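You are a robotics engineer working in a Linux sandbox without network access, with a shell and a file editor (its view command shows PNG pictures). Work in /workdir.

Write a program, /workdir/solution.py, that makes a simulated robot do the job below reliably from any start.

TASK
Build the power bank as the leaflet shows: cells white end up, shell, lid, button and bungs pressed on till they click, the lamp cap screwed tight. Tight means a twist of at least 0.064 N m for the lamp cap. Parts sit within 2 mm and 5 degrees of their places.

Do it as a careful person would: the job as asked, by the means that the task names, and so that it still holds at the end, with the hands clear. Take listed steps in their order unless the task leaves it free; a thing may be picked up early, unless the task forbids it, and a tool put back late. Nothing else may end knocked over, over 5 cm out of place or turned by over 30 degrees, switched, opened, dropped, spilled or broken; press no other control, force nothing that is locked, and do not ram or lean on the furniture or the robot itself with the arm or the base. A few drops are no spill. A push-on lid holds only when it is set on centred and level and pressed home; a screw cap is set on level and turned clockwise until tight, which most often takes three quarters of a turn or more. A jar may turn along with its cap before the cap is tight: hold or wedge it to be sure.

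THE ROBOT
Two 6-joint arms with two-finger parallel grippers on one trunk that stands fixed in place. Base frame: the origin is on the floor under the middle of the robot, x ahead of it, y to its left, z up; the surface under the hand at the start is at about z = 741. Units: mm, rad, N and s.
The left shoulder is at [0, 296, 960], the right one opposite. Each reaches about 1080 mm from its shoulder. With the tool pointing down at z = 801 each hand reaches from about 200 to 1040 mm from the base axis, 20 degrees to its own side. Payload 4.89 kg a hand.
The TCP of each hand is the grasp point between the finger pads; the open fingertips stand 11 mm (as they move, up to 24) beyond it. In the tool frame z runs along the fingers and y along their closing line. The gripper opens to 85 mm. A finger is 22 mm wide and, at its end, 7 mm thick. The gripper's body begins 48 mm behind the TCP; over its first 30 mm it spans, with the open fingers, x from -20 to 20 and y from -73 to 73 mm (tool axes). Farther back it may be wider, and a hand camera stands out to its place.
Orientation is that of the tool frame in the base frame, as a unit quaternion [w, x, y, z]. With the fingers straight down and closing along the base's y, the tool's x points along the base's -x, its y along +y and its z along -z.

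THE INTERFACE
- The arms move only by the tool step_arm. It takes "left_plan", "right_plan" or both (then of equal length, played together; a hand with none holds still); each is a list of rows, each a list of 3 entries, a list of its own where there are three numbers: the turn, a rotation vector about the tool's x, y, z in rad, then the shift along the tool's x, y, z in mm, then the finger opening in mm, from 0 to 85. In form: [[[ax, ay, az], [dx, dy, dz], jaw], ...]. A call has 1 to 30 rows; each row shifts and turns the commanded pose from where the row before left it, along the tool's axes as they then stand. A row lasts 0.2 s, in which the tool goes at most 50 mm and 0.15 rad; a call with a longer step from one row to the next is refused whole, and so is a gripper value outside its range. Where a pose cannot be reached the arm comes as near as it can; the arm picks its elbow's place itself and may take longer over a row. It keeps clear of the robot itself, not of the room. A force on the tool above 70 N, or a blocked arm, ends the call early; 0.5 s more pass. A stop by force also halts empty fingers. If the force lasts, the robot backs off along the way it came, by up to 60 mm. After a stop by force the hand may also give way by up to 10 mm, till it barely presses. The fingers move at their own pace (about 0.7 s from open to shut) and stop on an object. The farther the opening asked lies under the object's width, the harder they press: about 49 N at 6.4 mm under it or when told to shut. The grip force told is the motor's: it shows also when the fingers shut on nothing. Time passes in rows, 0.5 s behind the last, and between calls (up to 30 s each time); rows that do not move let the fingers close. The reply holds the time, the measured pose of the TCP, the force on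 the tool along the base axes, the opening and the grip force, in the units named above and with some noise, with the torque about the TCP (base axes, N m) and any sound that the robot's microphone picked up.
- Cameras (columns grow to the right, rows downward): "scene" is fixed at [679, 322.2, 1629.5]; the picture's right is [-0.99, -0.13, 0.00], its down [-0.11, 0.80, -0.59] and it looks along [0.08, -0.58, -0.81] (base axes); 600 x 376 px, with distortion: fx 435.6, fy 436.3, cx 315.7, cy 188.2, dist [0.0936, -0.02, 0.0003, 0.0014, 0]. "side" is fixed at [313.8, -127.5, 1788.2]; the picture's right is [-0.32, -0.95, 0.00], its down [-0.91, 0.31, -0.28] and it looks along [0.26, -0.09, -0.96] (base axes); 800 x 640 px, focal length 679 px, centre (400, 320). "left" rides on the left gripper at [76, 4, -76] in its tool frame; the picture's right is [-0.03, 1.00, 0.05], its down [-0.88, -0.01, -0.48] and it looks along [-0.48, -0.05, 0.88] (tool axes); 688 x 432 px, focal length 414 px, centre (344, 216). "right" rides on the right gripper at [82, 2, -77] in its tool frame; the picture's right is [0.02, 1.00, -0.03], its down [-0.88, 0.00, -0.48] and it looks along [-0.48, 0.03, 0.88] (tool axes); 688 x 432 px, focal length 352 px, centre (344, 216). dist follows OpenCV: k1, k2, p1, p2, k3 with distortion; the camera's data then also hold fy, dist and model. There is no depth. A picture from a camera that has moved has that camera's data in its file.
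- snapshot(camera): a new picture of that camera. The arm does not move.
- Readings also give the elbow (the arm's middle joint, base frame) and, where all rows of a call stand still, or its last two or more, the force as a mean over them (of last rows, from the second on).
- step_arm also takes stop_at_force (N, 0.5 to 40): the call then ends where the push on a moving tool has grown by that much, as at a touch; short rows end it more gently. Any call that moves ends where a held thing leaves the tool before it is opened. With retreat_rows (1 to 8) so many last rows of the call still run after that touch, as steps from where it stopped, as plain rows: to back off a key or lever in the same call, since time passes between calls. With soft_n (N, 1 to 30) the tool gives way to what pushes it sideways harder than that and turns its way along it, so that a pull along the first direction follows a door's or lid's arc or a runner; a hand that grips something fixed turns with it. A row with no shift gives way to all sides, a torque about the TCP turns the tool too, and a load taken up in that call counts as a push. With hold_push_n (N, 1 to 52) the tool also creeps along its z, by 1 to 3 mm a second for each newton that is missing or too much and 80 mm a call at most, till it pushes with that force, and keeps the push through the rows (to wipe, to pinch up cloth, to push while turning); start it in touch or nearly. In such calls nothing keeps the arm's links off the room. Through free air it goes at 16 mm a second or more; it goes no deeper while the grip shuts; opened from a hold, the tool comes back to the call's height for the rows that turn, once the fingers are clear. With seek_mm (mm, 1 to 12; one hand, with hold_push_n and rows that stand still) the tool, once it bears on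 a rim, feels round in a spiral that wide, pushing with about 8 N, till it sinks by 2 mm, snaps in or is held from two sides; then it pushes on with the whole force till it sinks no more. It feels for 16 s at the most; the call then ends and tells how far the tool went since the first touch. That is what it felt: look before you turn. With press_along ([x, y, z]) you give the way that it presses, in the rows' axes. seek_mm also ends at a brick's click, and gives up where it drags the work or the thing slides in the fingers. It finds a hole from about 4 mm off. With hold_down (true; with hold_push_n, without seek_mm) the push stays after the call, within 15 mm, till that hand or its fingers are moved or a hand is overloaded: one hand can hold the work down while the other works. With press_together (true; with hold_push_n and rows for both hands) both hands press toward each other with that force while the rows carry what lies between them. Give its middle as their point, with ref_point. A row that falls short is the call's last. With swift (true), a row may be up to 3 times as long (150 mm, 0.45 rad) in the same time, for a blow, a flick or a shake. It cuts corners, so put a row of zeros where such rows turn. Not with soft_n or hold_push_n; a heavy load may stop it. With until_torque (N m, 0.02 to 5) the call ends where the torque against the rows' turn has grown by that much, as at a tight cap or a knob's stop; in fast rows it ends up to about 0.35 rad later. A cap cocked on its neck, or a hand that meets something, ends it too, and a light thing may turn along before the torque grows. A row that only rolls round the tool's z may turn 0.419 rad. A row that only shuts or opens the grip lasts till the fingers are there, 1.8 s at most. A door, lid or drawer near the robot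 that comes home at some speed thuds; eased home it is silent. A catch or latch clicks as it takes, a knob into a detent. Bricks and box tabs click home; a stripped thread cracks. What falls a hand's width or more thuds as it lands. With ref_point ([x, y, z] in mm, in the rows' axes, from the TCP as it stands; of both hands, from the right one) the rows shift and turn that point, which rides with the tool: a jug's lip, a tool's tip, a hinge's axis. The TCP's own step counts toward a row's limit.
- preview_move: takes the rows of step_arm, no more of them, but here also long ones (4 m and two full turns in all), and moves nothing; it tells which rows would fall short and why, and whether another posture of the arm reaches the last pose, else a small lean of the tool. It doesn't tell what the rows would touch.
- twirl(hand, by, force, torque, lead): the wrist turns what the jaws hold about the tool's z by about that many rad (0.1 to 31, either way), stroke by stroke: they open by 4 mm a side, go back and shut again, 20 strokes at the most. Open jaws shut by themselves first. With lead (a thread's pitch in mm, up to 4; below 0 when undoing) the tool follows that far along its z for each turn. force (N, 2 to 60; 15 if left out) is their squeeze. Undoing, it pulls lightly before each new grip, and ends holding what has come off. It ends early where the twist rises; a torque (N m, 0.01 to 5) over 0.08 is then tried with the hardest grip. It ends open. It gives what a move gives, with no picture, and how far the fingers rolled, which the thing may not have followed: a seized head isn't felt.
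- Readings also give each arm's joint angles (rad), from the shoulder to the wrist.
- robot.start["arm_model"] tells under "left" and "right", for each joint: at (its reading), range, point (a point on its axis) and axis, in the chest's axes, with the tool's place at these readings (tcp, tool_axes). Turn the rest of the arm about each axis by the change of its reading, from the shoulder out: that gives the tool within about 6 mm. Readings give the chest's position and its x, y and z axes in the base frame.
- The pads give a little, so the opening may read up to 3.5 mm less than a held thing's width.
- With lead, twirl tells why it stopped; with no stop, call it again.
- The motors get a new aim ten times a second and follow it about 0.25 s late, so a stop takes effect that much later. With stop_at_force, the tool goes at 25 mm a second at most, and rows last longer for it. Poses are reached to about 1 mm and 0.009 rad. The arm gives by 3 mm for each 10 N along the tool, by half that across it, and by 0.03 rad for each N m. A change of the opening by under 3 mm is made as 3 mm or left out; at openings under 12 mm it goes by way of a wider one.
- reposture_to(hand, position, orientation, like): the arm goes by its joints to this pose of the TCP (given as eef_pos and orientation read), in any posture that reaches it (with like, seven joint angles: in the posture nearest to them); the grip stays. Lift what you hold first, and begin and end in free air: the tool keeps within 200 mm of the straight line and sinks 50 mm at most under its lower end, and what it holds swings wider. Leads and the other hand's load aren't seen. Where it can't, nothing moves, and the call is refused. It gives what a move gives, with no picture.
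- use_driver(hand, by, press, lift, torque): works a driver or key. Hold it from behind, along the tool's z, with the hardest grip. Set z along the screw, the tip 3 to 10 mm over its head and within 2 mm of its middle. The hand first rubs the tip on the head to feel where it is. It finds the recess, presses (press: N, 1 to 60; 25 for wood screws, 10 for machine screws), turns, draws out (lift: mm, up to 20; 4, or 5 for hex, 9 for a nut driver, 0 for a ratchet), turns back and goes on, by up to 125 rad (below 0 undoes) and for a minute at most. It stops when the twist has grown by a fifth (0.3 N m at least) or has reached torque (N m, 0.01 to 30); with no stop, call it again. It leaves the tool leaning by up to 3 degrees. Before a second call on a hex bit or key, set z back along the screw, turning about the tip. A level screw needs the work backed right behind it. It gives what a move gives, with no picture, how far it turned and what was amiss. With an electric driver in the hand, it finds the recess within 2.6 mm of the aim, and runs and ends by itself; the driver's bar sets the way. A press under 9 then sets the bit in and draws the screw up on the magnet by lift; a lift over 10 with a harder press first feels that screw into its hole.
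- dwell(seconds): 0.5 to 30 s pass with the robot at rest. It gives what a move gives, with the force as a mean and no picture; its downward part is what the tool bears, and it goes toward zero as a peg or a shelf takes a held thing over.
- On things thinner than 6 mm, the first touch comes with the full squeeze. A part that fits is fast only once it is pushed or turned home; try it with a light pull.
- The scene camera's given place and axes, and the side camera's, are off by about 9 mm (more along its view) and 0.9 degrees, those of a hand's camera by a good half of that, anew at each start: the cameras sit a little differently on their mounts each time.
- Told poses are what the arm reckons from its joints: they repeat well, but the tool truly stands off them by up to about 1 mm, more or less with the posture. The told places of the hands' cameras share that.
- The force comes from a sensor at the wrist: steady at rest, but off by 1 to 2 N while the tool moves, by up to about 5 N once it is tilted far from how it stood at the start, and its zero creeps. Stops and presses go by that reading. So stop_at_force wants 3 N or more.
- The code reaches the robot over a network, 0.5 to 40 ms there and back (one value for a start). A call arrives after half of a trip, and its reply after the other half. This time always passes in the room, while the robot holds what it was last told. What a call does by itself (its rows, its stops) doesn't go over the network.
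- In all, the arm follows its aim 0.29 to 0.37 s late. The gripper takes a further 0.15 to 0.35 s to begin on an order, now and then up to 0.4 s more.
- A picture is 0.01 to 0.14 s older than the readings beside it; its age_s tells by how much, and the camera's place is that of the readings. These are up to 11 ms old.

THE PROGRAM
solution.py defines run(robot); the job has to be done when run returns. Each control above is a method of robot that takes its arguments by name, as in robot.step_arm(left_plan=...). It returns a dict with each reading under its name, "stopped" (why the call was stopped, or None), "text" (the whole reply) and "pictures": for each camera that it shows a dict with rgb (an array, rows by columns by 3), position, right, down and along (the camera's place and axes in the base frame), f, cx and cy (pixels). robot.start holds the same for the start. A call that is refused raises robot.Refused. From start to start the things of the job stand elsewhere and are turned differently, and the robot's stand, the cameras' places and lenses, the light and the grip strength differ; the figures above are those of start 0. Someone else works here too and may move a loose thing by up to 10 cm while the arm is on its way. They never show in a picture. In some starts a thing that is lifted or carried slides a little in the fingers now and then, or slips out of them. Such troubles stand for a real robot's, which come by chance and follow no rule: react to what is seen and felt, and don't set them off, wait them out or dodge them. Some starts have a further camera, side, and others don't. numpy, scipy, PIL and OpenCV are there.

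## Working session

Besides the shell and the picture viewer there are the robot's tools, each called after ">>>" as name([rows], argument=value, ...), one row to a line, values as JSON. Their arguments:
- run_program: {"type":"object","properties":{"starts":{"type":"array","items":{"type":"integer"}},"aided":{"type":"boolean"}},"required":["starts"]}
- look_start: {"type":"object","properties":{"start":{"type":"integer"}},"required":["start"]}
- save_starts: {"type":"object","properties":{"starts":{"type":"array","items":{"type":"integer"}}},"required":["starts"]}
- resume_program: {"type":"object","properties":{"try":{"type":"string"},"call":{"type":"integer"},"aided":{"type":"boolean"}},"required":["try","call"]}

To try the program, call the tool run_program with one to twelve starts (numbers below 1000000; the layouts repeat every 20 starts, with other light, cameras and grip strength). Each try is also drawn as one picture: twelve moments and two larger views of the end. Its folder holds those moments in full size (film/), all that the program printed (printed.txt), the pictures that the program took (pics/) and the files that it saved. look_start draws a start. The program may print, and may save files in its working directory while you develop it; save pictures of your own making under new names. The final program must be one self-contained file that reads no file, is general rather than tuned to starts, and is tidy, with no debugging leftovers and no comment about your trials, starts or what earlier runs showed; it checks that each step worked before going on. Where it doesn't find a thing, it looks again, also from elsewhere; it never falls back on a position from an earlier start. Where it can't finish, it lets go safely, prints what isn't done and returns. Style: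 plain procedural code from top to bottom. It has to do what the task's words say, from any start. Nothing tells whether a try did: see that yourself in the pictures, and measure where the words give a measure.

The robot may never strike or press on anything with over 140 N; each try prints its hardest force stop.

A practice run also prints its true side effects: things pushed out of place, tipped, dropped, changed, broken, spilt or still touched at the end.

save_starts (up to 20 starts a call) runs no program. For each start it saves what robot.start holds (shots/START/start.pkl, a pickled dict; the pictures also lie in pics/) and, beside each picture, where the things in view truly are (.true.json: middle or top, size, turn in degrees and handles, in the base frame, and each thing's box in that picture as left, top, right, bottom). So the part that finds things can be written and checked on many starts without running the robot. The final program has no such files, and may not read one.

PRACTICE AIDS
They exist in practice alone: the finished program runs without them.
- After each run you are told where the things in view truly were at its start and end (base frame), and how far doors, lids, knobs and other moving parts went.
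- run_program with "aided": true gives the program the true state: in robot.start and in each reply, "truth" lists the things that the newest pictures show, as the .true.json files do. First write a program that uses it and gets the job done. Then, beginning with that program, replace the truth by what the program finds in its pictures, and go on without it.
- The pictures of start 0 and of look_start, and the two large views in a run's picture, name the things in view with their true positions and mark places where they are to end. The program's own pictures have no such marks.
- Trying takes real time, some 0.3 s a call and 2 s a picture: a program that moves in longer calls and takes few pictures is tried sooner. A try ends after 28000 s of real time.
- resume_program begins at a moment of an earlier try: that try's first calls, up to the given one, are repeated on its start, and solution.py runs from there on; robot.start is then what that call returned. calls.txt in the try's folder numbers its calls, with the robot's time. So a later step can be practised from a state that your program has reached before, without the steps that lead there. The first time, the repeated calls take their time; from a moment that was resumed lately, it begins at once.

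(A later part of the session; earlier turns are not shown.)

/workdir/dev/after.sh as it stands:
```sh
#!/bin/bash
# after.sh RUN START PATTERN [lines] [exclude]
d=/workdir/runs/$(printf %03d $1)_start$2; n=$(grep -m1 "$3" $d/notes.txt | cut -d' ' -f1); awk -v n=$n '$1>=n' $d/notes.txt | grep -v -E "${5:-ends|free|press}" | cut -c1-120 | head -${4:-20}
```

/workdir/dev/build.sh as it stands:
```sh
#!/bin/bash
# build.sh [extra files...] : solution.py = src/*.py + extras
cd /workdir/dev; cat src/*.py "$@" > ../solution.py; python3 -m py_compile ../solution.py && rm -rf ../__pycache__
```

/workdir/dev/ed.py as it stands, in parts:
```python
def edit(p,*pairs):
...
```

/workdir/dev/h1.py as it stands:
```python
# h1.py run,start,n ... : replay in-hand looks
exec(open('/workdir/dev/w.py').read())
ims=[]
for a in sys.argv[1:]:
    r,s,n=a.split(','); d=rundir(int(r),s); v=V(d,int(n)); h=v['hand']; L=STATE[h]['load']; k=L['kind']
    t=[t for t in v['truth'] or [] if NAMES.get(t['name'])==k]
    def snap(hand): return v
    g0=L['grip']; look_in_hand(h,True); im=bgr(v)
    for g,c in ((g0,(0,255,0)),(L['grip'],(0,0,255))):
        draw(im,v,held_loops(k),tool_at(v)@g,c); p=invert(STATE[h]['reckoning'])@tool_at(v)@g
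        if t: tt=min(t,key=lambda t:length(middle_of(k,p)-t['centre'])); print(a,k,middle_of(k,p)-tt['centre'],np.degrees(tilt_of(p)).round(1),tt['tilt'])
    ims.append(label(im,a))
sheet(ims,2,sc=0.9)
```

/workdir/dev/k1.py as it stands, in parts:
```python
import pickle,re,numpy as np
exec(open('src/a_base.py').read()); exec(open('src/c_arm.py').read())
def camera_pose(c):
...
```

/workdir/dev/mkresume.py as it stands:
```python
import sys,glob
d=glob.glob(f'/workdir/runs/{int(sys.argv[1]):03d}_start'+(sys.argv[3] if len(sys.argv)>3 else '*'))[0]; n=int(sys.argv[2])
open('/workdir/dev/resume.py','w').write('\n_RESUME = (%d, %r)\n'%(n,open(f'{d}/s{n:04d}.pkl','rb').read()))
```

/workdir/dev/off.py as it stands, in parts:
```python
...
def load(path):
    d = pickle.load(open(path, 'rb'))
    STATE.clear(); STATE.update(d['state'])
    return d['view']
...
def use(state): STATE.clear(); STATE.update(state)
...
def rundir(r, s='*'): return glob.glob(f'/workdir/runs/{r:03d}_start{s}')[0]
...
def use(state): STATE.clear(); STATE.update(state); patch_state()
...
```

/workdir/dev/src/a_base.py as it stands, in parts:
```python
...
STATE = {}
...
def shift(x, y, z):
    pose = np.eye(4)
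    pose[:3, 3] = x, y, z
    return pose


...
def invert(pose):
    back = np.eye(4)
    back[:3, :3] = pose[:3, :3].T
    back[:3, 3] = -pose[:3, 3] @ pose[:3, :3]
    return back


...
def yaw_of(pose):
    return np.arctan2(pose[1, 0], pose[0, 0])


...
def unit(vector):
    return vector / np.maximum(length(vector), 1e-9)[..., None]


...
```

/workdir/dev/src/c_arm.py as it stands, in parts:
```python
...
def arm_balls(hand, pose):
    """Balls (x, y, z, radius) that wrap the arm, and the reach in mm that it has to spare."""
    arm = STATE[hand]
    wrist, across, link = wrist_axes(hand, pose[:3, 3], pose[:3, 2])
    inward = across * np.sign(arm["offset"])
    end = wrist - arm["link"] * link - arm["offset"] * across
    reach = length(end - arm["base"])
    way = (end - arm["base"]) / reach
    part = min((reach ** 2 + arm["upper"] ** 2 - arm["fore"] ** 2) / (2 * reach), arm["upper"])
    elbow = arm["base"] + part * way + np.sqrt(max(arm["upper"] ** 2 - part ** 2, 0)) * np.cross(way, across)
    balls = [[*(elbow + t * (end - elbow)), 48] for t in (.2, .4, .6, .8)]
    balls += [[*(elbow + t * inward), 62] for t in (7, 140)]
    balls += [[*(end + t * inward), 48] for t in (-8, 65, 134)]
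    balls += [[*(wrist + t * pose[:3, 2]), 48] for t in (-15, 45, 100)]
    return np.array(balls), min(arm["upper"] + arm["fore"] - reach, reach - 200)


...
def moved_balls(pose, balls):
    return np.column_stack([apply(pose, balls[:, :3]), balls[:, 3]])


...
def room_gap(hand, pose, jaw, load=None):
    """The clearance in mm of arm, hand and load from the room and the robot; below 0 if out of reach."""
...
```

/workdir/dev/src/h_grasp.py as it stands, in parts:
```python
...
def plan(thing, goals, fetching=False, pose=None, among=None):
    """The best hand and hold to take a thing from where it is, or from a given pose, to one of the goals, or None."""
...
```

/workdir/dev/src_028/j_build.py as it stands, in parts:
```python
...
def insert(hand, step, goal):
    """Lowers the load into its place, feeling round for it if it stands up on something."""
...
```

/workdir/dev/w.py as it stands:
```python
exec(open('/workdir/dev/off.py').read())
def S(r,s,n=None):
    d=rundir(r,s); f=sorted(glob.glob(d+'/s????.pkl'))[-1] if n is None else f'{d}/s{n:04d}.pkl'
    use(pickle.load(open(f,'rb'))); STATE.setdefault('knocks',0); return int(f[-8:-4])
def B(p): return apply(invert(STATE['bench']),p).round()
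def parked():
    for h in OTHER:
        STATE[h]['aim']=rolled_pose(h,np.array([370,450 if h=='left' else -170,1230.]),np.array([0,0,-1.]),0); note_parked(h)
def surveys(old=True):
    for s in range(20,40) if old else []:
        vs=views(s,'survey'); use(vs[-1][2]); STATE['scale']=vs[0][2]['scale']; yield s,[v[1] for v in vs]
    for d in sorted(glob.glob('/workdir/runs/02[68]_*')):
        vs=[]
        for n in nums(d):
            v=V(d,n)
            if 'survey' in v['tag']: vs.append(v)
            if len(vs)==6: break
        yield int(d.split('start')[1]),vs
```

```bash
cd /workdir/dev; cat > g22.py <<'E'
exec(open('/workdir/dev/w.py').read())
print(S(70,247)); print(glob.glob(rundir(70,247)+'/s*.pkl'))
S(70,247,364)
p=STATE['right']['aim']; print(p)
for dz in (-70,0,30):
    q=shift(0,0,dz)@p
    b,sp=arm_balls('right',q); print(dz,room_gap('right',q,85),sp); print(moved_balls(invert(STATE['bench']),b).round().T)
print(STATE['reply']['right_elbow'],B(STATE['reply']['right_elbow']),STATE['reply']['right_joint angles'], np.degrees(yaw_of(STATE['bench'])))
print(B(STATE['leaflet'][0][:3,3]),STATE['leaflet'][1:])
E
python3 g22.py
```

```text
364
['/workdir/runs/070_start247/s0303.pkl', '/workdir/runs/070_start247/s0364.pkl']
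[[   0.04    1.      0.05  590.1 ]
 [   0.49   -0.06    0.87 -480.8 ]
 [   0.87   -0.01   -0.49  889.2 ]
 [   0.      0.      0.      1.  ]]
-70 1.3008666470383332 304.79337602484077
[[ 270.  299.  327.  356.  236.  125.  391.  330.  272.  323.  271.  223.]
 [-282. -239. -197. -154. -321. -248. -115.  -75.  -37.   21.   17.   13.]
 [ 509.  450.  390.  331.  568.  568.  272.  272.  272.  206.  176.  149.]
 [  48.   48.   48.   48.   62.   62.   48.   48.   48.   48.   48.   48.]]
0 1.3008666470383332 300.35096772708687
[[ 251.  285.  318.  351.  212.  102.  391.  330.  272.  323.  271.  223.]
 [-311. -261. -211. -161. -357. -283. -115.  -75.  -37.   21.   17.   13.]
 [ 544.  494.  443.  393.  595.  595.  342.  342.  342.  276.  246.  219.]
 [  48.   48.   48.   48.   62.   62.   48.   48.   48.   48.   48.   48.]]
30 1.3008666470383332 292.4879243289737
[[ 244.  279.  314.  349.  203.   92.  391.  330.  272.  323.  271.  223.]
 [-322. -269. -216. -164. -371. -297. -115.  -75.  -37.   21.   17.   13.]
 [ 557.  511.  465.  418.  603.  603.  372.  372.  372.  306.  276.  249.]
 [  48.   48.   48.   48.   62.   62.   48.   48.   48.   48.   48.   48.]]
[218.0, -547.0, 1334.0] [ 212. -357.  595.] [-0.714, 0.497, 0.0, 1.773, 1.44, 0.808, 0.574] -97.29466142231617
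[ -3. 185.   0.] ((np.float64(-212.0), -3, -150), (np.float64(212.0), np.float64(300.0), 1))
```

View /workdir/runs/070_start247/film.png

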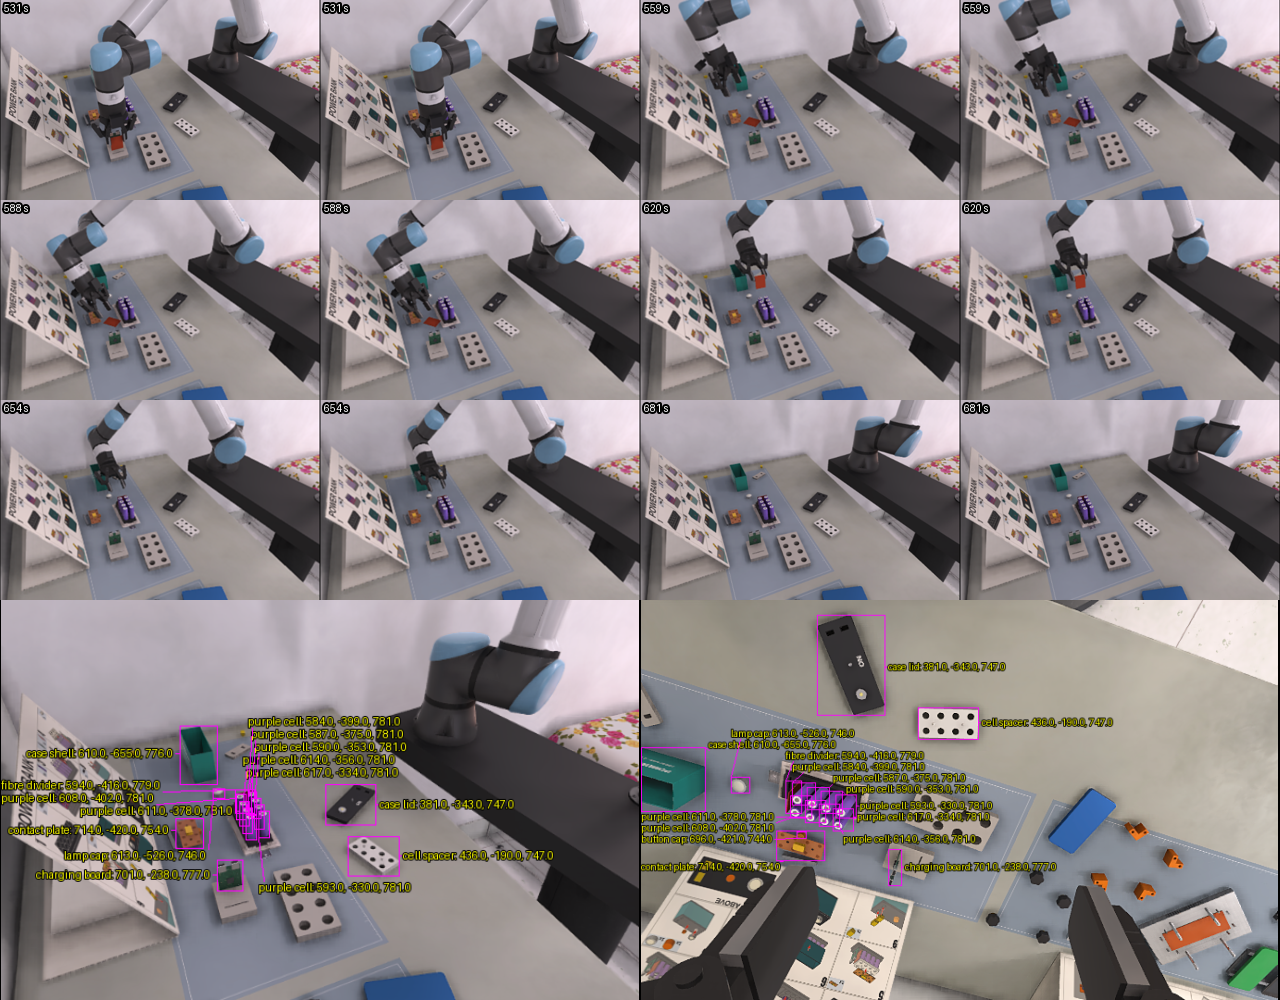

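```bash
cd /workdir; grep -l "leant\|blocked" runs/0[2-7]*/log.txt runs/0[2-7]*/printed.txt 2>/dev/null; grep -h "leant" runs/0[2-7]*/log.txt | cut -c1-260 | head; cat dev/src/f_setup.py; cat > dev/g23.py <<'E'
exec(open('/workdir/dev/w.py').read())
import collections
best=collections.defaultdict(list)
for d in sorted(glob.glob('/workdir/runs/0[4-6]*_start*')):
    s=int(d.split('start')[1]); m=-1e9
    for f in glob.glob(d+'/v????.pkl'):
        st=pickle.load(open(f,'rb'))['state']; use(st)
        if 'bench' not in st: continue
        b=moved_balls(invert(st['bench']),arm_balls('right',st['right']['aim'])[0]); m=max(m,(b[:,0]+b[:,3]).max())
    if m>0: best[s%20].append(round(m))
for k in sorted(best): print(k,sorted(best[k])[-5:])
E
timeout 500 python3 dev/g23.py
```

```text
runs/027_start21/log.txt
runs/027_start74/log.txt
runs/027_start77/log.txt
runs/070_start247/log.txt
74 step_ r  134.8 [631.9, -112.8, 862.7] F [1.4, 0.5, -0.4] M [0.0, 0.0, -0.18] o 45.6 18.0 the right forearm leant on something, up to 47 N | hardest press of base, trunk or arm so far: 34 N | stops so far: 1 | stopped in row 25 (right hand): the arm was bloc
75 step_ r  136.1 [631.8, -113.6, 865.2] F [1.2, -0.1, -1.0] M [-0.02, -0.08, -0.09] o 45.6 17.7 the right forearm leant on something, up to 67 N | hardest press of base, trunk or arm so far: 65 N | stops so far: 2 | stopped in row 4 (right hand): the arm was 
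76 step_ r  137.3 [631.6, -115.2, 867.5] F [0.9, 0.7, -1.0] M [-0.03, -0.08, -0.17] o 45.6 17.8 the right forearm leant on something, up to 49 N | hardest press of base, trunk or arm so far: 65 N | stops so far: 3 | stopped in row 4 (right hand): the arm was b
77 step_ r  139.1 [591.7, -95.6, 874.9] F [1.8, 0.6, -2.0] M [-0.09, -0.17, -0.22] o 45.6 17.4 the right forearm leant on something, up to 4 N | hardest press of base, trunk or arm so far: 65 N | stops so far: 3
89 step_ r  163.2 [621.6, -197.7, 872.0] F [1.5, 0.4, -1.9] M [-0.08, -0.15, -0.18] o 45.1 48.7 the right forearm leant on something, up to 104 N | hardest press of base, trunk or arm so far: 66 N | stops so far: 4 | stopped in row 20 (right hand): the arm was
90 step_ r  164.5 [618.3, -197.8, 863.2] F [1.7, 0.6, -1.0] M [-0.03, -0.03, -0.19] o 45.1 48.8 the right forearm leant on something, up to 73 N | hardest press of base, trunk or arm so far: 66 N | stops so far: 5 | stopped in row 5 (right hand): the arm was b
91 step_ r  165.8 [617.0, -198.6, 866.9] F [1.3, 0.3, -1.4] M [-0.02, -0.1, -0.14] o 45.1 48.7 the right forearm leant on something, up to 88 N | hardest press of base, trunk or arm so far: 80 N | stops so far: 6 | stopped in row 4 (right hand): the arm was bl
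92 step_ r  167.6 [578.1, -180.3, 873.5] F [1.6, 0.8, -1.3] M [-0.02, -0.06, -0.24] o 45.1 48.4 the right forearm leant on something, up to 29 N | hardest press of base, trunk or arm so far: 80 N | stops so far: 6
105 step_ r  190.3 [593.3, -363.5, 826.8] F [1.4, 0.8, -1.6] M [-0.11, -0.08, -0.22] o 18.5 48.9 the right forearm leant on something, up to 128 N | hardest press of base, trunk or arm so far: 84 N | stops so far: 7 | stopped in row 15 (right hand): the arm wa
106 step_ r  191.5 [593.8, -363.7, 829.3] F [1.5, 0.8, -0.7] M [-0.05, 0.01, -0.22] o 18.5 48.8 the right forearm leant on something, up to 54 N | hardest press of base, trunk or arm so far: 84 N | stops so far: 8 | stopped in row 4 (right hand): the arm was b
# ---------------------------------------------------------------- getting to know the bench

def heading_to(hand, point):
    out = point - STATE[hand]["base"]
    return np.arctan2(out[1], out[0])


def look_at(hand, target, yaw, tilt, distance, aside=0.0, low=False):
    """A picture of the target from that far and as near that side as reach and room allow, or None."""
    arm = STATE[hand]
    options = [(turn, lean) for turn in np.arange(-5, 6) * 0.25 for lean in np.arange(9) * 0.12]
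    for turn, lean in sorted(options, key=lambda option: np.hypot(0.4 * option[0], option[1])):
        pose = spin(0, 0, yaw + turn) @ spin(0, tilt - lean, 0) @ DOWN
        pose[:3, 3] = target - apply(pose @ arm["mount"] @ arm["error"], [aside, -0.08 * distance, distance])
        pose = raised(pose, 85.0, np.array([[0, 0, 30, 20.0]]) if low else None)
        if room_gap(hand, pose, 85.0) > 12:
            travel(hand, pose, 85)
            return snap(hand)
    return None


def holder_in(view, z):
    """The holder's pose and scale as they seem on a level, or None."""
    grey = channel(view, "grey")
    deck = np.array([[x, y, HOLDER_TOP] for x in (47, 60) for y in (-12, 0, 12)]
                    + [[x, 0, HOLDER_TOP] for x in (-42, -17, 8)])
    found = []
    for pose, size, count in grids(spots(view, z, 6, 1), (0.78, 1.25))[:12]:
        for place in (pose, pose @ spin(0, 0, np.pi)):
            place = place @ shift(-CELLS_X * size, 0, 0)
            points = apply(place, deck * size)
            brightness = sample(grey, project(view, points)).mean() / np.median(grey)
            if brightness < 0.6 and shows(view, points).all():
                found.append((brightness - 0.15 * count, place, size))
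    return min(found, key=lambda item: item[0])[1:] if found else None


def set_bench(holder):
    """Takes the table's height and the bench's direction from the holder in its jig."""
    STATE["table"] = holder[2, 3] - 2.3 - 10 * STATE["scale"]
    STATE["bench"] = upright([*holder[:2, 3], STATE["table"]], yaw_of(holder) + (np.pi if holder[1, 0] > 0 else 0))
    STATE["leaflet"] = STATE["bench"] @ EASEL, (-320, 0, -150), (320, 330, 0)
    STATE["next leaflet"] = STATE["bench"] @ EASEL, (-1100, 0, -150), (-490, 330, 0)
    STATE["things"] = [{"kind": "holder", "pose": holder, "fitted": True}]


def calibrate(hand):
    """Finds the error of the hand's camera from pictures of the holder from several sides.

    Returns the holder's pose as this arm reckons it and the kit's scale.
    """
    take_turn(hand)
    arm, pose = STATE[hand], STATE["things"][0]["pose"]
    marks = np.array([[x + CELLS_X, y, 0] for x, y in CELL_GRID])
    middle = apply(pose, marks.mean(0))
    sights = []
    for yaw, tilt, distance, aside in ((1.45, 0.5, 225, 0), (1.2, 0.0, 225, 0), (0, 0.1, 330, -110), (0, 0.1, 230, 70),
                                       (-1.2, 0.0, 225, 0), (-1.45, 0.5, 225, 0)):
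        view = look_at(hand, middle, heading_to(hand, middle) + yaw, tilt, distance, aside)
        found = view and holder_in(view, pose[2, 3])
        if found:
            sights.append((view, apply(found[0], marks * found[1])))
    sights = [(view, points) for view, points in sights
              if length(points - np.median([other for _, other in sights], axis=0)).max() < 19]
    if len(sights) < 4:
        raise Trouble(f"the {hand} camera saw the holder too seldom")
    spread = np.array([20, 20, 20, 0.1, 0.1, 5, 5, 5, 0.01, 0.01, 0.01])

    def unpack(x):
        x = x * spread
        return (upright(middle + x[:3], x[3]) @ shift(*-middle) @ pose, STATE["scale"] + x[4],
                arm["error"] @ shift(*x[5:8]) @ spin(*x[8:]))

    def misses(x):
        place, size, error = unpack(x)
        return np.concatenate([(project(view, apply(place, marks * size), view["told"] @ error)
                                - project(view, points)).ravel() for view, points in sights] + [2 * x])

    scale = STATE["scale"]
    pose, STATE["scale"], arm["error"] = unpack(least_squares(misses, np.zeros(11), loss="soft_l1").x)
    pose, share, size, off = fit([view for view, _ in sights], PARTS["holder"]["loops"], pose, upright(middle, 0),
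                                 [5, 5, 5, 0, 0, 0.05, 0.05, 5, 5, 5, 0.02, 0.02, 0.02], (5, 3, 2, 1.5))
    arm["error"], STATE["scale"] = arm["error"] @ off if share > 0.6 else np.eye(4), scale
    if share <= 0.6:
        raise Trouble(f"the {hand} camera's pictures of the holder do not agree")
    return pose, size


def find_holder():
    """Finds the holder, and with it the kit's scale, the bench and the right camera's error."""
    for x, y, yaw in ((740, -170, 0), (660, -280, 0), (760, -20, 0.3), (560, -150, 0), (850, -250, 0), (600, -400, 0)):
        view = look_at("right", np.array([x, y, STATE["table"]]), yaw, 0.2, 470)
        found = view and holder_in(view, STATE["table"] + 12)
        if found:
            set_bench(found[0])
            try:
                pose, STATE["scale"] = calibrate("right")
                STATE["right"]["reckoning"] = np.eye(4)
                return set_bench(pose)
            except SETBACKS as trouble:
                print(trouble)
    raise Stuck("the cell holder was not found")


def enlist_left():
    """Finds how the left arm's reckoning differs from the right one's. Without that it stays idle."""
    try:
        pose, _ = calibrate("left")
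        STATE["left"]["reckoning"] = shift(*(pose - STATE["things"][0]["pose"])[:3, 3])
        note("left", six(invert(STATE["things"][0]["pose"]) @ pose))
    except SETBACKS as trouble:
        print(trouble)


0 [423, 424, 424, 425, 434]
1 [430, 431, 431, 431]
2 [403, 405, 421, 421, 426]
3 [430, 431, 432, 436]
4 [423, 424, 424, 425, 427]
5 [416, 418, 420]
6 [411, 420, 428]
7 [404, 405, 416, 417, 417]
8 [420, 423, 424, 425, 428]
9 [401, 421, 421, 421, 421]
10 [424, 424, 426]
11 [428, 429, 429]
12 [418, 421, 424]
13 [417, 423, 425, 426]
14 [433, 433, 433]
15 [420, 420, 424]
16 [284, 388, 424, 428, 428]
17 [297, 417, 419, 422, 428]
18 [417, 424, 427]
19 [401, 414]
```

```bash
cd /workdir/dev; cat > g24.py <<'E'
exec(open('/workdir/dev/w.py').read())
seen=set()
for d in sorted(glob.glob('/workdir/runs/0[4-6]*_start*'))[::-1]:
    s=int(d.split('start')[1]); fs=sorted(glob.glob(d+'/s????.pkl'))
    if s%20 in seen or not fs or int(fs[0][-8:-4])>90: continue
    seen.add(s%20); use(pickle.load(open(fs[0],'rb'))); parked(); out=[]
    for t in STATE['things']:
        if not t['fitted'] and B(t['pose'][:3,3])[0]>120:
            w=plan(t,[(t['pose'],0)],True); out.append(f"{t['kind']}:{w['cost']:.1f}{w['hand'][0]}" if w else t['kind']+':NONE')
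    print(s%20,*out)
E
python3 g24.py | sort -n > /tmp/a.txt; cat > /tmp/e1.py <<'E'
import sys; sys.path.insert(0,'/workdir/dev')
from ed import edit
edit('c_arm.py', '''    return np.array(balls), min(''','''    balls += [[*(end - 36 * inward + 28 * unit(way * [1, 1, 0])), 18]]
    return np.array(balls), min(''')
E
python3 /tmp/e1.py; python3 g24.py | sort -n > /tmp/b.txt; paste -d'\n' /tmp/a.txt /tmp/b.txt
```

```text
0 shell:0.8r lid:1.5r cap:4.6r button:5.6r
0 shell:0.8r lid:1.5r cap:4.7r button:6.9r
1 lid:5.0r button:1.0r bung:5.0r
1 lid:5.0r button:1.0r bung:5.0r
2 shell:13.6r spacer:1.7r button:4.8r bung:0.2r
2 shell:13.6r spacer:1.7r button:4.8r bung:0.2r
3 shell:2.0r cap:1.0r bung:6.3r
3 shell:2.5r cap:1.0r bung:6.3r
4 shell:2.5r cap:0.9r button:7.3r bung:0.5r bung:2.6r
4 shell:2.5r cap:0.9r button:7.9r bung:0.5r bung:3.7r
5 shell:0.5r lid:2.9r cap:0.9r button:6.3r
5 shell:0.5r lid:2.9r cap:0.9r button:6.7r
6 shell:0.2r bung:7.7r bung:4.6r
6 shell:0.2r bung:7.7r bung:4.6r
7 shell:0.6r cap:0.9r bung:4.6r bung:2.3r
7 shell:0.6r cap:0.9r bung:5.2r bung:3.8r
8 shell:2.1r lid:0.5r cap:0.9r bung:4.0r bung:5.4r
8 shell:2.1r lid:0.5r cap:0.9r bung:4.0r bung:6.6r
9 shell:0.9r lid:0.7r cap:6.0r bung:4.7r
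9 shell:0.9r lid:0.7r cap:6.3r bung:4.7r
10 shell:6.7r lid:0.5r cell:0.1r cap:7.6r button:3.2r bung:0.2r bung:0.4r
10 shell:6.7r lid:0.5r cell:0.1r cap:7.8r button:3.7r bung:0.2r bung:0.4r
11 shell:6.9r lid:3.2r cell:0.1r cap:2.6r bung:0.5r bung:7.4r
11 shell:6.9r lid:3.9r cell:0.1r cap:2.6r bung:0.5r bung:7.4r
12 shell:0.8r button:1.0r bung:0.9r
12 shell:0.8r button:1.0r bung:0.9r
13 shell:6.9r lid:4.8r cap:2.5r
13 shell:6.9r lid:4.8r cap:2.5r
14 shell:5.3r lid:2.8r cap:0.9r button:1.0r bung:0.2r
14 shell:7.5r lid:2.8r cap:0.9r button:1.0r bung:0.2r
15 shell:3.6r lid:0.7r cap:2.6r button:2.3r bung:1.0r
15 shell:4.3r lid:0.7r cap:2.7r button:2.3r bung:1.0r
16 shell:6.7r lid:1.3r button:1.1r bung:0.9r bung:0.6r
16 shell:7.7r lid:1.3r button:1.1r bung:0.9r bung:0.6r
17 shell:3.2r lid:1.0r bung:4.7r
17 shell:3.2r lid:1.0r bung:4.7r
18 shell:6.3r lid:1.3r cap:1.1r button:1.0r bung:0.8r
18 shell:6.3r lid:1.3r cap:1.1r button:1.0r bung:0.8r
19 shell:13.5r lid:0.8r cell:0.1r button:0.9r bung:0.2r
19 shell:13.5r lid:0.8r cell:0.1r button:0.9r bung:0.2r
```

```bash
cd /workdir/dev; python3 final.py; python3 mkresume.py 67 853 245; echo "GOES = 8" >> resume.py; ./build.sh hook.py resume.py
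```

```text
unused top: {'run'}
2080 lines
```

>>> resume_program(try="067_start245", call=853, aided=true)

```text
start 245: the program ran to its end; ended at 1972 s after 167 calls; force stops 0; side effects: none; picture: runs/071_start245/film.png
truly, at the start (base frame, mm): purple cell middle [714.0, 306.0, 762.0], turned -166.0 degrees; purple cell middle [688.0, 238.0, 765.0], turned -35.0 degrees; purple cell middle [557.0, 201.0, 762.0], turned -11.0 degrees; purple cell middle [684.0, 201.0, 765.0], turned 165.0 degrees; purple cell middle [642.0, 167.0, 765.0], turned 19.0 degrees; purple cell middle [681.0, 164.0, 765.0], turned 92.0 degrees; purple cell middle [638.0, 130.0, 765.0], turned -78.0 degrees; purple cell middle [616.0, 25.0, 762.0], turned 175.0 degrees; fibre divider middle [821.0, 196.0, 764.0], turned -109.0 degrees; charging board middle [808.0, 158.0, 769.0], turned -109.0 degrees; cell spacer middle [887.0, 381.0, 739.0], turned -166.0 degrees; contact plate middle [905.0, -2.0, 746.0], turned -92.0 degrees; case shell middle [938.0, -204.0, 757.0], turned 136.0 degrees; case lid middle [836.0, -290.0, 739.0], turned -84.0 degrees; lamp cap middle [702.0, -201.0, 738.0], turned -85.0 degrees; button cap middle [1014.0, -312.0, 736.0], turned -40.0 degrees
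truly, at the end (base frame, mm): purple cell middle [774.0, -27.0, 773.0], turned -78.0 degrees; purple cell middle [751.0, -32.0, 773.0], turned 24.0 degrees; purple cell middle [757.0, 42.0, 773.0], turned -42.0 degrees; purple cell middle [745.0, -9.0, 773.0], turned -136.0 degrees; purple cell middle [739.0, 13.0, 773.0], turned 78.0 degrees; purple cell middle [769.0, -3.0, 773.0], turned 31.0 degrees; purple cell middle [764.0, 19.0, 773.0], turned -134.0 degrees; purple cell middle [734.0, 36.0, 773.0], turned 174.0 degrees; fibre divider middle [767.0, -45.0, 771.0], turned 103.0 degrees; charging board middle [770.0, -60.0, 776.0], turned 104.0 degrees; cell spacer middle [754.0, 5.0, 803.0], turned -76.0 degrees; contact plate middle [754.0, 5.0, 810.0], turned 104.0 degrees; case shell middle [758.0, -11.0, 780.0], turned 104.0 degrees; case lid middle [758.0, -11.0, 820.0], turned -76.0 degrees; lamp cap middle [749.0, 27.0, 830.0], turned -37.0 degrees; button cap middle [759.0, -16.0, 828.0], turned -68.0 degrees
left: 0
```

```bash
cd /workdir/dev; grep "SEEN\|TROUBLE" ../runs/071_start245/notes.txt; python3 mkresume.py 67 1010 241; echo "_STEPS = 1; GOES = 8" >> resume.py; ./build.sh hook.py resume.py
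```

```text
947 SEEN bung 0.98 [-0.3 -0.   0.1 -0.  -0.  -0.7]
1018 SEEN bung 1.0 [ 0.2  0.1  0.5  0.   0.  -0.1]
```

>>> resume_program(try="067_start241", call=1010, aided=true)

```text
start 241: the program ran to its end; ended at 2363 s after 100 calls; force stops 0; side effects: none; picture: runs/072_start241/film.png
truly, at the start (base frame, mm): purple cell middle [625.0, 54.0, 781.0], turned -103.0 degrees; purple cell middle [854.0, -33.0, 781.0], turned -28.0 degrees; purple cell middle [734.0, -16.0, 785.0], turned -18.0 degrees; purple cell middle [778.0, -26.0, 785.0], turned -121.0 degrees; purple cell middle [724.0, -59.0, 785.0], turned 6.0 degrees; purple cell middle [768.0, -69.0, 785.0], turned -63.0 degrees; purple cell middle [638.0, -153.0, 781.0], turned -92.0 degrees; purple cell middle [710.0, -167.0, 781.0], turned 79.0 degrees; fibre divider middle [892.0, -131.0, 784.0], turned -106.0 degrees; charging board middle [879.0, -176.0, 790.0], turned -106.0 degrees; cell spacer middle [942.0, -21.0, 754.0], turned 114.0 degrees; contact plate middle [842.0, -282.0, 762.0], turned -98.0 degrees; case shell middle [834.0, -431.0, 775.0], turned -88.0 degrees; case lid middle [747.0, -608.0, 755.0], turned 67.0 degrees; lamp cap middle [648.0, -389.0, 754.0], turned 43.0 degrees; button cap middle [503.0, -506.0, 751.0], turned -89.0 degrees
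truly, at the end (base frame, mm): purple cell middle [750.0, -225.0, 794.0], turned -128.0 degrees; purple cell middle [777.0, -230.0, 794.0], turned -53.0 degrees; purple cell middle [762.0, -310.0, 794.0], turned -78.0 degrees; purple cell middle [772.0, -256.0, 794.0], turned 168.0 degrees; purple cell middle [735.0, -305.0, 794.0], turned 69.0 degrees; purple cell middle [740.0, -279.0, 794.0], turned -2.0 degrees; purple cell middle [745.0, -252.0, 794.0], turned -26.0 degrees; purple cell middle [768.0, -284.0, 794.0], turned 8.0 degrees; fibre divider middle [745.0, -326.0, 792.0], turned -101.0 degrees; charging board middle [742.0, -343.0, 798.0], turned -100.0 degrees; cell spacer middle [756.0, -268.0, 829.0], turned 80.0 degrees; contact plate middle [756.0, -268.0, 837.0], turned -100.0 degrees; case shell middle [753.0, -286.0, 802.0], turned -100.0 degrees; case lid middle [753.0, -286.0, 848.0], turned -100.0 degrees; lamp cap middle [761.0, -241.0, 860.0], turned 76.0 degrees; button cap middle [752.0, -291.0, 857.0], turned 27.0 degrees
left: 2
```

```bash
cd /workdir/dev; python3 mkresume.py 67 764 246; echo "_STEPS = 1; GOES = 8" >> resume.py; ./build.sh hook.py resume.py;  ./after.sh 67 244 "DROP button" 60 "press\|SEEN\|sighting\|examined" | cut -c1-170 | head -40
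```

```text
923 DROP button 5 18
924 TROUBLE Trouble('the button slipped out of the fingers') stopped in row 5 (right hand): the held thing left the tool
931 sighting button 1.0 [ -49.6  -196.92    5.09]
940 ends 0.0 0.67 shares 0.97 0.97
940 examined button 0.95 0.97 [ -49.4 -196.6   10.9] 176.15
940 ends 0.0 0.68 shares 0.96 0.96
940 examined button 0.95 0.97 [ -49.3 -196.7   10.9] 176.98
940 ends 0.0 0.67 shares 0.94 0.95
940 examined button 0.95 0.97 [ -49.4 -196.6   10.9] 176.56
940 ends 0.67 0.0 shares 0.94 0.94
940 examined button 0.95 0.96 [ -49.4 -196.6   10.9] 176.7
940 ends 0.0 0.68 shares 0.97 0.97
940 examined button 0.95 0.97 [ -49.3 -196.7   10.9] 177.18
940 ends -0.25 -0.16 shares 0.45 0.46
940 examined button 0.88 0.53 [ -52.  -201.3    6.8] 94.58
940 ends -0.16 -0.25 shares 0.46 0.45
940 examined button 0.88 0.53 [ -52.  -201.3    6.8] 94.58
940 ends -0.25 -0.16 shares 0.43 0.45
940 examined button 0.88 0.53 [ -52.  -201.4    6.7] 94.41
940 ends -0.16 -0.25 shares 0.44 0.44
940 examined button 0.88 0.52 [ -52.  -201.4    6.8] 94.43
940 ends 0.0 0.67 shares 0.97 0.97
940 examined button 0.5 0.99 [ -49.5 -196.7   10.9] 178.73
940 sighting button 0.94 [ -49.49 -197.     10.  ]
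942 free 96 [0.04 0.04 0.05 0.07]
944 button right 1.0 3 cost 15.05 share 0.93 [-0.4 -1.3  1.1 25.5 11.2 -4.9] z 8.69
944 TROUBLE Trouble('the button lies otherwise than it seemed') None None
947 free 96 [0.06 0.06 0.06 0.08]
951 button right -0.75 -3 cost 13.59 share 1.0 [  0.4   0.3  -2.3 -22.3 -10.9  -7.1] z 10.71
951 TROUBLE Trouble('the button lies otherwise than it seemed') None None
954 free 96 [0.04 0.05 0.05 0.07]
956 button right 1.0 3 cost 14.53 share 0.93 [-0.2  0.9 -2.8 -1.2  2.7 -3.2] z 12.62
962 grip -15.14 [1.2, -0.4, -2.3]
964 TROUBLE Trouble('the button was not gripped as it should be') None None
971 sighting button 1.0 [ -43.66 -202.1     5.07]
980 ends 0.0 0.68 shares 0.95 0.95
980 examined button 0.95 0.97 [ -43.4 -201.9   11. ] 176.29
980 ends 0.0 0.68 shares 0.98 0.97
980 examined button 0.95 0.97 [ -43.3 -202.    10.9] 176.28
980 ends 0.68 0.0 shares 0.98 0.97
```

>>> resume_program(try="067_start246", call=764, aided=true)

```text
start 246: the program ran to its end; ended at 1547 s after 49 calls; force stops 0; side effects: none; picture: runs/073_start246/film.png
truly, at the start (base frame, mm): purple cell middle [751.0, -100.0, 776.0], turned -141.0 degrees; purple cell middle [653.0, -47.0, 780.0], turned -66.0 degrees; purple cell middle [605.0, -75.0, 780.0], turned -50.0 degrees; purple cell middle [644.0, -85.0, 780.0], turned 102.0 degrees; purple cell middle [595.0, -112.0, 780.0], turned -2.0 degrees; purple cell middle [635.0, -122.0, 780.0], turned 59.0 degrees; purple cell middle [586.0, -150.0, 780.0], turned 61.0 degrees; purple cell middle [823.0, -224.0, 776.0], turned -80.0 degrees; fibre divider middle [804.0, -123.0, 779.0], turned -113.0 degrees; charging board middle [787.0, -162.0, 784.0], turned -113.0 degrees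; cell spacer middle [770.0, 10.0, 753.0], turned 86.0 degrees; contact plate middle [856.0, -317.0, 759.0], turned -120.0 degrees; case shell middle [800.0, -548.0, 771.0], turned 143.0 degrees; case lid middle [541.0, -302.0, 753.0], turned 6.0 degrees; lamp cap middle [578.0, -395.0, 752.0], turned -77.0 degrees; button cap middle [660.0, -422.0, 750.0], turned -112.0 degrees
truly, at the end (base frame, mm): purple cell middle [719.0, -267.0, 788.0], turned -153.0 degrees; purple cell middle [713.0, -290.0, 788.0], turned -18.0 degrees; purple cell middle [733.0, -319.0, 788.0], turned -122.0 degrees; purple cell middle [738.0, -295.0, 788.0], turned 30.0 degrees; purple cell middle [703.0, -337.0, 788.0], turned 46.0 degrees; purple cell middle [708.0, -313.0, 788.0], turned 122.0 degrees; purple cell middle [728.0, -343.0, 788.0], turned -11.0 degrees; purple cell middle [743.0, -271.0, 788.0], turned -91.0 degrees; fibre divider middle [712.0, -355.0, 786.0], turned -102.0 degrees; charging board middle [709.0, -372.0, 791.0], turned -102.0 degrees; cell spacer middle [723.0, -304.0, 819.0], turned 78.0 degrees; contact plate middle [723.0, -304.0, 826.0], turned -101.0 degrees; case shell middle [720.0, -321.0, 795.0], turned -102.0 degrees; case lid middle [720.0, -321.0, 836.0], turned -102.0 degrees; lamp cap middle [728.0, -281.0, 847.0], turned -7.0 degrees; button cap middle [719.0, -325.0, 844.0], turned -127.0 degrees
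left: 2
```

```bash
cd /workdir/runs; grep -h "^[0-9]* \(button\|bung\|cap\) \(right\|left\)" 067_*/notes.txt 07*/notes.txt | awk -F'[][]' '{split($2,a," "); if (a[4]*a[4]+a[5]*a[5]>1) print}' | cut -c1-140; cd ../dev; ./after.sh 67 243 "DROP board" 70 "press\|SEEN\|sighting\|examined" | grep -v "ends\|SEEN\|sighting" | cut -c1-150 | awk '/ down /{d=d" "$5; next} {if(d!=""){print "   down:"d; d=""}; print}' | head -40; ./after.sh 67 240 "DROP board" 40 | grep -v "ends\|SEEN\|sighting" | cut -c1-150 | head -24
```

```text
877 button right -0.2 -3 cost 9.31 share 1.0 [ 0.8  0.1  0.3  1.3 -6.6 -0.1] z 8.57
989 cap right 1.0 3 cost 20.93 share 0.94 [ 0.5  0.3 -0.1  1.2  0.1 -0.2] z 16.35
1496 bung left 1.0 3 cost 22.54 share 1.0 [ 0.5 -0.  -0.6 -0.5  1.9  3.4] z 12.89
1529 bung right -0.57 -3 cost 15.26 share 1.0 [ 1.3  1.4 -1.1  9.1 -4.2  3.2] z 4.3
944 button right 1.0 3 cost 15.05 share 0.93 [-0.4 -1.3  1.1 25.5 11.2 -4.9] z 8.69
951 button right -0.75 -3 cost 13.59 share 1.0 [  0.4   0.3  -2.3 -22.3 -10.9  -7.1] z 10.71
956 button right 1.0 3 cost 14.53 share 0.93 [-0.2  0.9 -2.8 -1.2  2.7 -3.2] z 12.62
984 button right 1.0 3 cost 17.24 share 0.97 [ 0.6  1.6  1.6 -5.9 26.9 -9.2] z 8.21
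991 button right 0.5 3 cost 16.54 share 0.87 [ -0.2  -1.7  -2.7   4.1 -17.    1.5] z 10.25
996 button right 1.0 3 cost 17.2 share 1.0 [ -0.1   1.4   0.8 -11.   25.3  -0.1] z 9.05
1003 button right 0.5 3 cost 16.94 share 1.0 [  0.4  -1.3  -2.1   5.7 -15.6   0.7] z 10.83
1008 button right 1.0 3 cost 17.09 share 1.0 [  0.1   1.6   1.2 -10.6  24.3  -3.6] z 8.67
1016 button left -0.57 -3 cost 18.54 share 0.97 [ -0.5  -1.4  -2.7   9.4 -16.8  -7. ] z 10.6
1022 button right 1.0 3 cost 16.93 share 0.97 [-0.1 -0.7 -3.4  0.7 -0.9  5.4] z 13.24
1069 button right 0.5 3 cost 13.1 share 0.97 [ 1.6 -0.1  0.4  0.1 -4.8 -0. ] z 8.9
1261 bung right 0 0 cost 1.5 share 1.0 [-0.9  0.4  0.   0.5  4.7 -0.5] z 102.43
1334 bung right 0 0 cost 3.65 share 0.73 [ 1.   0.4  0.   0.6 -1.3  1.8] z 6.94
1360 bung right 0 3 cost 18.21 share 0.77 [-0.6  0.1  0.1 -0.1  2.8  1.7] z 6.53
1393 bung right 0 3 cost 11.13 share 0.97 [-0.1 -0.5 -0.3 -3.   4.2  2.2] z 5.82
1426 bung right 0.75 0 cost 21.98 share 0.76 [ 0.9 -0.1  0.2 -2.2 -2.7 -1.6] z 6.84
1469 bung right -0.57 -3 cost 15.14 share 1.0 [-0.2  0.2 -0.4  0.7 -1.   0. ] z 6.11
874 bung right 0 0 cost 3.01 share 0.88 [ 0.  -0.5 -0.1 -1.7 -2.1  2.6] z 101.44
953 bung right -0.57 -3 cost 12.22 share 1.0 [-0.   1.2 -0.2 -0.1  2.2 -0.1] z 9.33
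1031 cap right -0.2 -3 cost 7.81 share 0.71 [-1.  -0.8 -0.1 -2.3  0.8 -1.8] z 14.19
535 DROP board 8 17
536 TROUBLE Trouble('the board slipped out of the fingers') None None
550 examined board 0.87 0.71 [ -8.6 114.9   4.1] 90.36
550 examined board 0.4 0.36 [ -9.  115.3   7.4] 88.8
552 free 48 [0.06 0.12 0.14 0.19]
556 board right 0 0 cost 3.31 share 0.72 [ 3.2 -0.1 -2.9 -0.2 -5.6  0.5] z 0.12
567 grip -1.61 [-1.1, -0.7, 4.2]
568 TROUBLE Trouble('the board slipped out of the fingers') stopped in row 5 (right hand): the held thing left the tool;
583 examined board 0.86 0.65 [ -8.6 112.3   4.1] 90.92
583 examined board 0.4 0.64 [ -8.6 112.2   4.1] 90.63
585 free 48 [0.07 0.11 0.15 0.19]
589 board right 0 0 cost 3.34 share 0.71 [-0.6  0.4  0.  -0.  -0.4  0.7] z 3.98
600 grip 0.39 [0.7, 0.6, 0.0]
604 in hand 0.49 0.56 [-0.   0.2 -0.   6.1] 
   down: -0.07
631 examined board 0.84 0.7 [-102.7 -235.4    4.3] 89.77
631 examined board 0.39 0.58 [-102.4 -237.1    6.7] 94.51
633 board right 1.0 -3 cost 12.92 share 0.85 [ 0.3  0.1 -1.   0.4 -0.3 -0.2] z 3.63
637 grip -0.01 [0.1, -3.7, 2.8]
640 in hand 0.5 0.49 [ 1.   0.2  2.2 -2. ] 
   down: 8.57
645 in hand 0.46 0.47 [-0.5  0.1  0.5  1. ] 
   down: 8.61 8.61 8.51 8.71 8.51
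684 in hand 0.5 0.5 [ 0.1 -0.  -0.1 -0.2] 
   down: 8.6 8.5 8.5 8.6 8.4 8.63 8.4 8.52 8.51
749 TROUBLE Trouble('the board does not go in') stopped in row 10 (right hand): the force on the tool changed by as much
752 in hand 0.72 0.56 [-0.   0.1 -1.5 -2.7] 
   down: 0.2
779 examined board 0.83 0.73 [-102.5 -233.1    4.2] 89.95
779 examined board 0.39 0.72 [-102.5 -233.     4.3] 89.91
343 DROP board 4 18
344 TROUBLE Trouble('the board slipped out of the fingers') None None
359 examined board 0.86 0.74 [-126.9  116.3    7.5] 88.2
359 examined board 0.41 0.74 [-126.7  116.3    7.6] 87.84
365 board right 0 0 cost 14.34 share 0.82 [-1.4 -0.7 -0.2 -0.1 -0.2  1.2] z 5.93
371 TROUBLE Trouble('the board could not be reached, as the fingers met something') None None
387 examined board 0.86 0.75 [-127.1  116.2    7.2] 88.21
387 examined board 0.41 0.64 [-75.9 129.5  11.1] 96.9
391 board right 0.25 3 cost 26.4 share 0.95 [ 5.   2.2 -0.8  0.2 -0.2  4.4] z 1.7
398 TROUBLE Trouble('the board could not be reached, as the fingers met something') None None
414 examined board 0.86 0.75 [-126.9  116.3    7.4] 88.13
414 examined board 0.41 0.75 [-126.7  116.3    7.4] 87.89
418 board right 0.25 -3 cost 37.96 share 0.91 [-5.1 -2.6 -1.  -0.4  0.3  4.5] z 1.62
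418 TROUBLE Trouble('the board lies otherwise than it seemed') None None
427 plate right 0 0 cost 2.44 share 0.91 [-0.7  1.2  0.6  0.   0.  -0. ] z 11.34
438 last look 0.85
439 grip 0.35 [0.9, 0.6, 2.5]
440 DROP plate 4 22
441 TROUBLE Trouble('the plate slipped out of the fingers') None None
457 examined plate 0.86 0.9 [-51.5  57.    7.5] 16.69
457 examined plate 0.46 0.89 [-51.5  57.    7.5] 16.69
465 plate right 0.25 0 cost 5.95 share 0.75 [ 0.   0.3 -0.3  0.8  0.1  0.1] z 7.2
476 grip 0.23 [1.3, 0.7, 2.6]
479 in hand 0.96 0.96 [ 0.7 -0.2  0.  -0. ] 
```

```bash
cd /workdir/dev; python3 h1.py 67,243,640 67,243,684 67,243,752 2>&1 | cut -c1-150; grep -A200 "^779 examined" ../runs/067_start243/notes.txt | grep -v "ends\|SEEN\|sighting" | cut -c1-150 | awk '/ down /{d=d" "$5; next} {if(d!=""){print "   down:"d; d=""}; print}' | head -24
```

```text
  in hand 0.5 0.49 [ 1.1  0.3  1.7 -2. ] 
67,243,640 board [-0.7   1.17 -0.98] 0.1 1
67,243,640 board [-1.01  2.75 -2.93] 1.9 1
  in hand 0.5 0.5 [ 0.2 -0.  -0.6 -0.4] 
67,243,684 board [-0.47  3.88 -2.77] 0.2 2
67,243,684 board [-0.44  3.53 -2.48] 0.5 2
  in hand 0.5 0.59 [ 0.2  0.2 -4.5 -3.7] 
67,243,752 board [-3.42 -0.05 -2.54] 90.1 92
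67,243,752 board [-3.46  0.   -0.31] 86.4 92
779 examined board 0.83 0.73 [-102.5 -233.1    4.2] 89.95
779 examined board 0.39 0.72 [-102.5 -233.     4.3] 89.91
781 board right 1.0 -3 cost 13.23 share 0.84 [ 0.1  0.1 -1.   0.3 -0.3 -0.1] z 3.42
792 grip -0.01 [0.0, -3.8, 3.5]
795 in hand 0.51 0.47 [ 0.4  0.3  2.6 -1. ] 
   down: 8.94
807 in hand 0.56 0.56 [ 0.4 -0.  -0.1 -0.3] 
   down: 8.73 8.48 8.83 8.61 8.52
848 in hand 0.5 0.52 [ 0.8 -0.  -0.4 -1.2] 
   down: 8.24 8.13 8.13 8.34 8.33 8.41 8.34 8.23 8.24
913 TROUBLE Trouble('the board does not go in') stopped in row 11 (right hand): the force on the tool changed by as much as was asked; the commanded p
916 in hand 0.71 0.75 [-0.   0.  -0.6 -1.6] 
   down: 0.31
942 examined board 0.42 0.0 [-298.7   61.2   11.5] 0.0
951 examined board 0.83 0.74 [-102.2 -231.1    4.2] 89.89
951 examined board 0.39 0.73 [-102.2 -231.1    4.2] 89.69
953 board right 1.0 -3 cost 13.56 share 0.84 [-0.3  0.3 -1.2  0.3 -0.5  0.1] z 3.09
957 grip -0.01 [0.6, -4.1, 3.1]
960 in hand 0.55 0.54 [ 0.1  0.2  2.5 -1.3] 
   down: 8.69
972 in hand 0.54 0.39 [ 0.2  0.1 -0.4  0.2] 
   down: 8.95 8.97 8.72 9.04 8.93
1018 in hand 0.52 0.52 [-0.2 -0.   0.2  0. ] 
   down: 8.81 8.83 8.81 8.93 8.82 8.93 -3.16
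```

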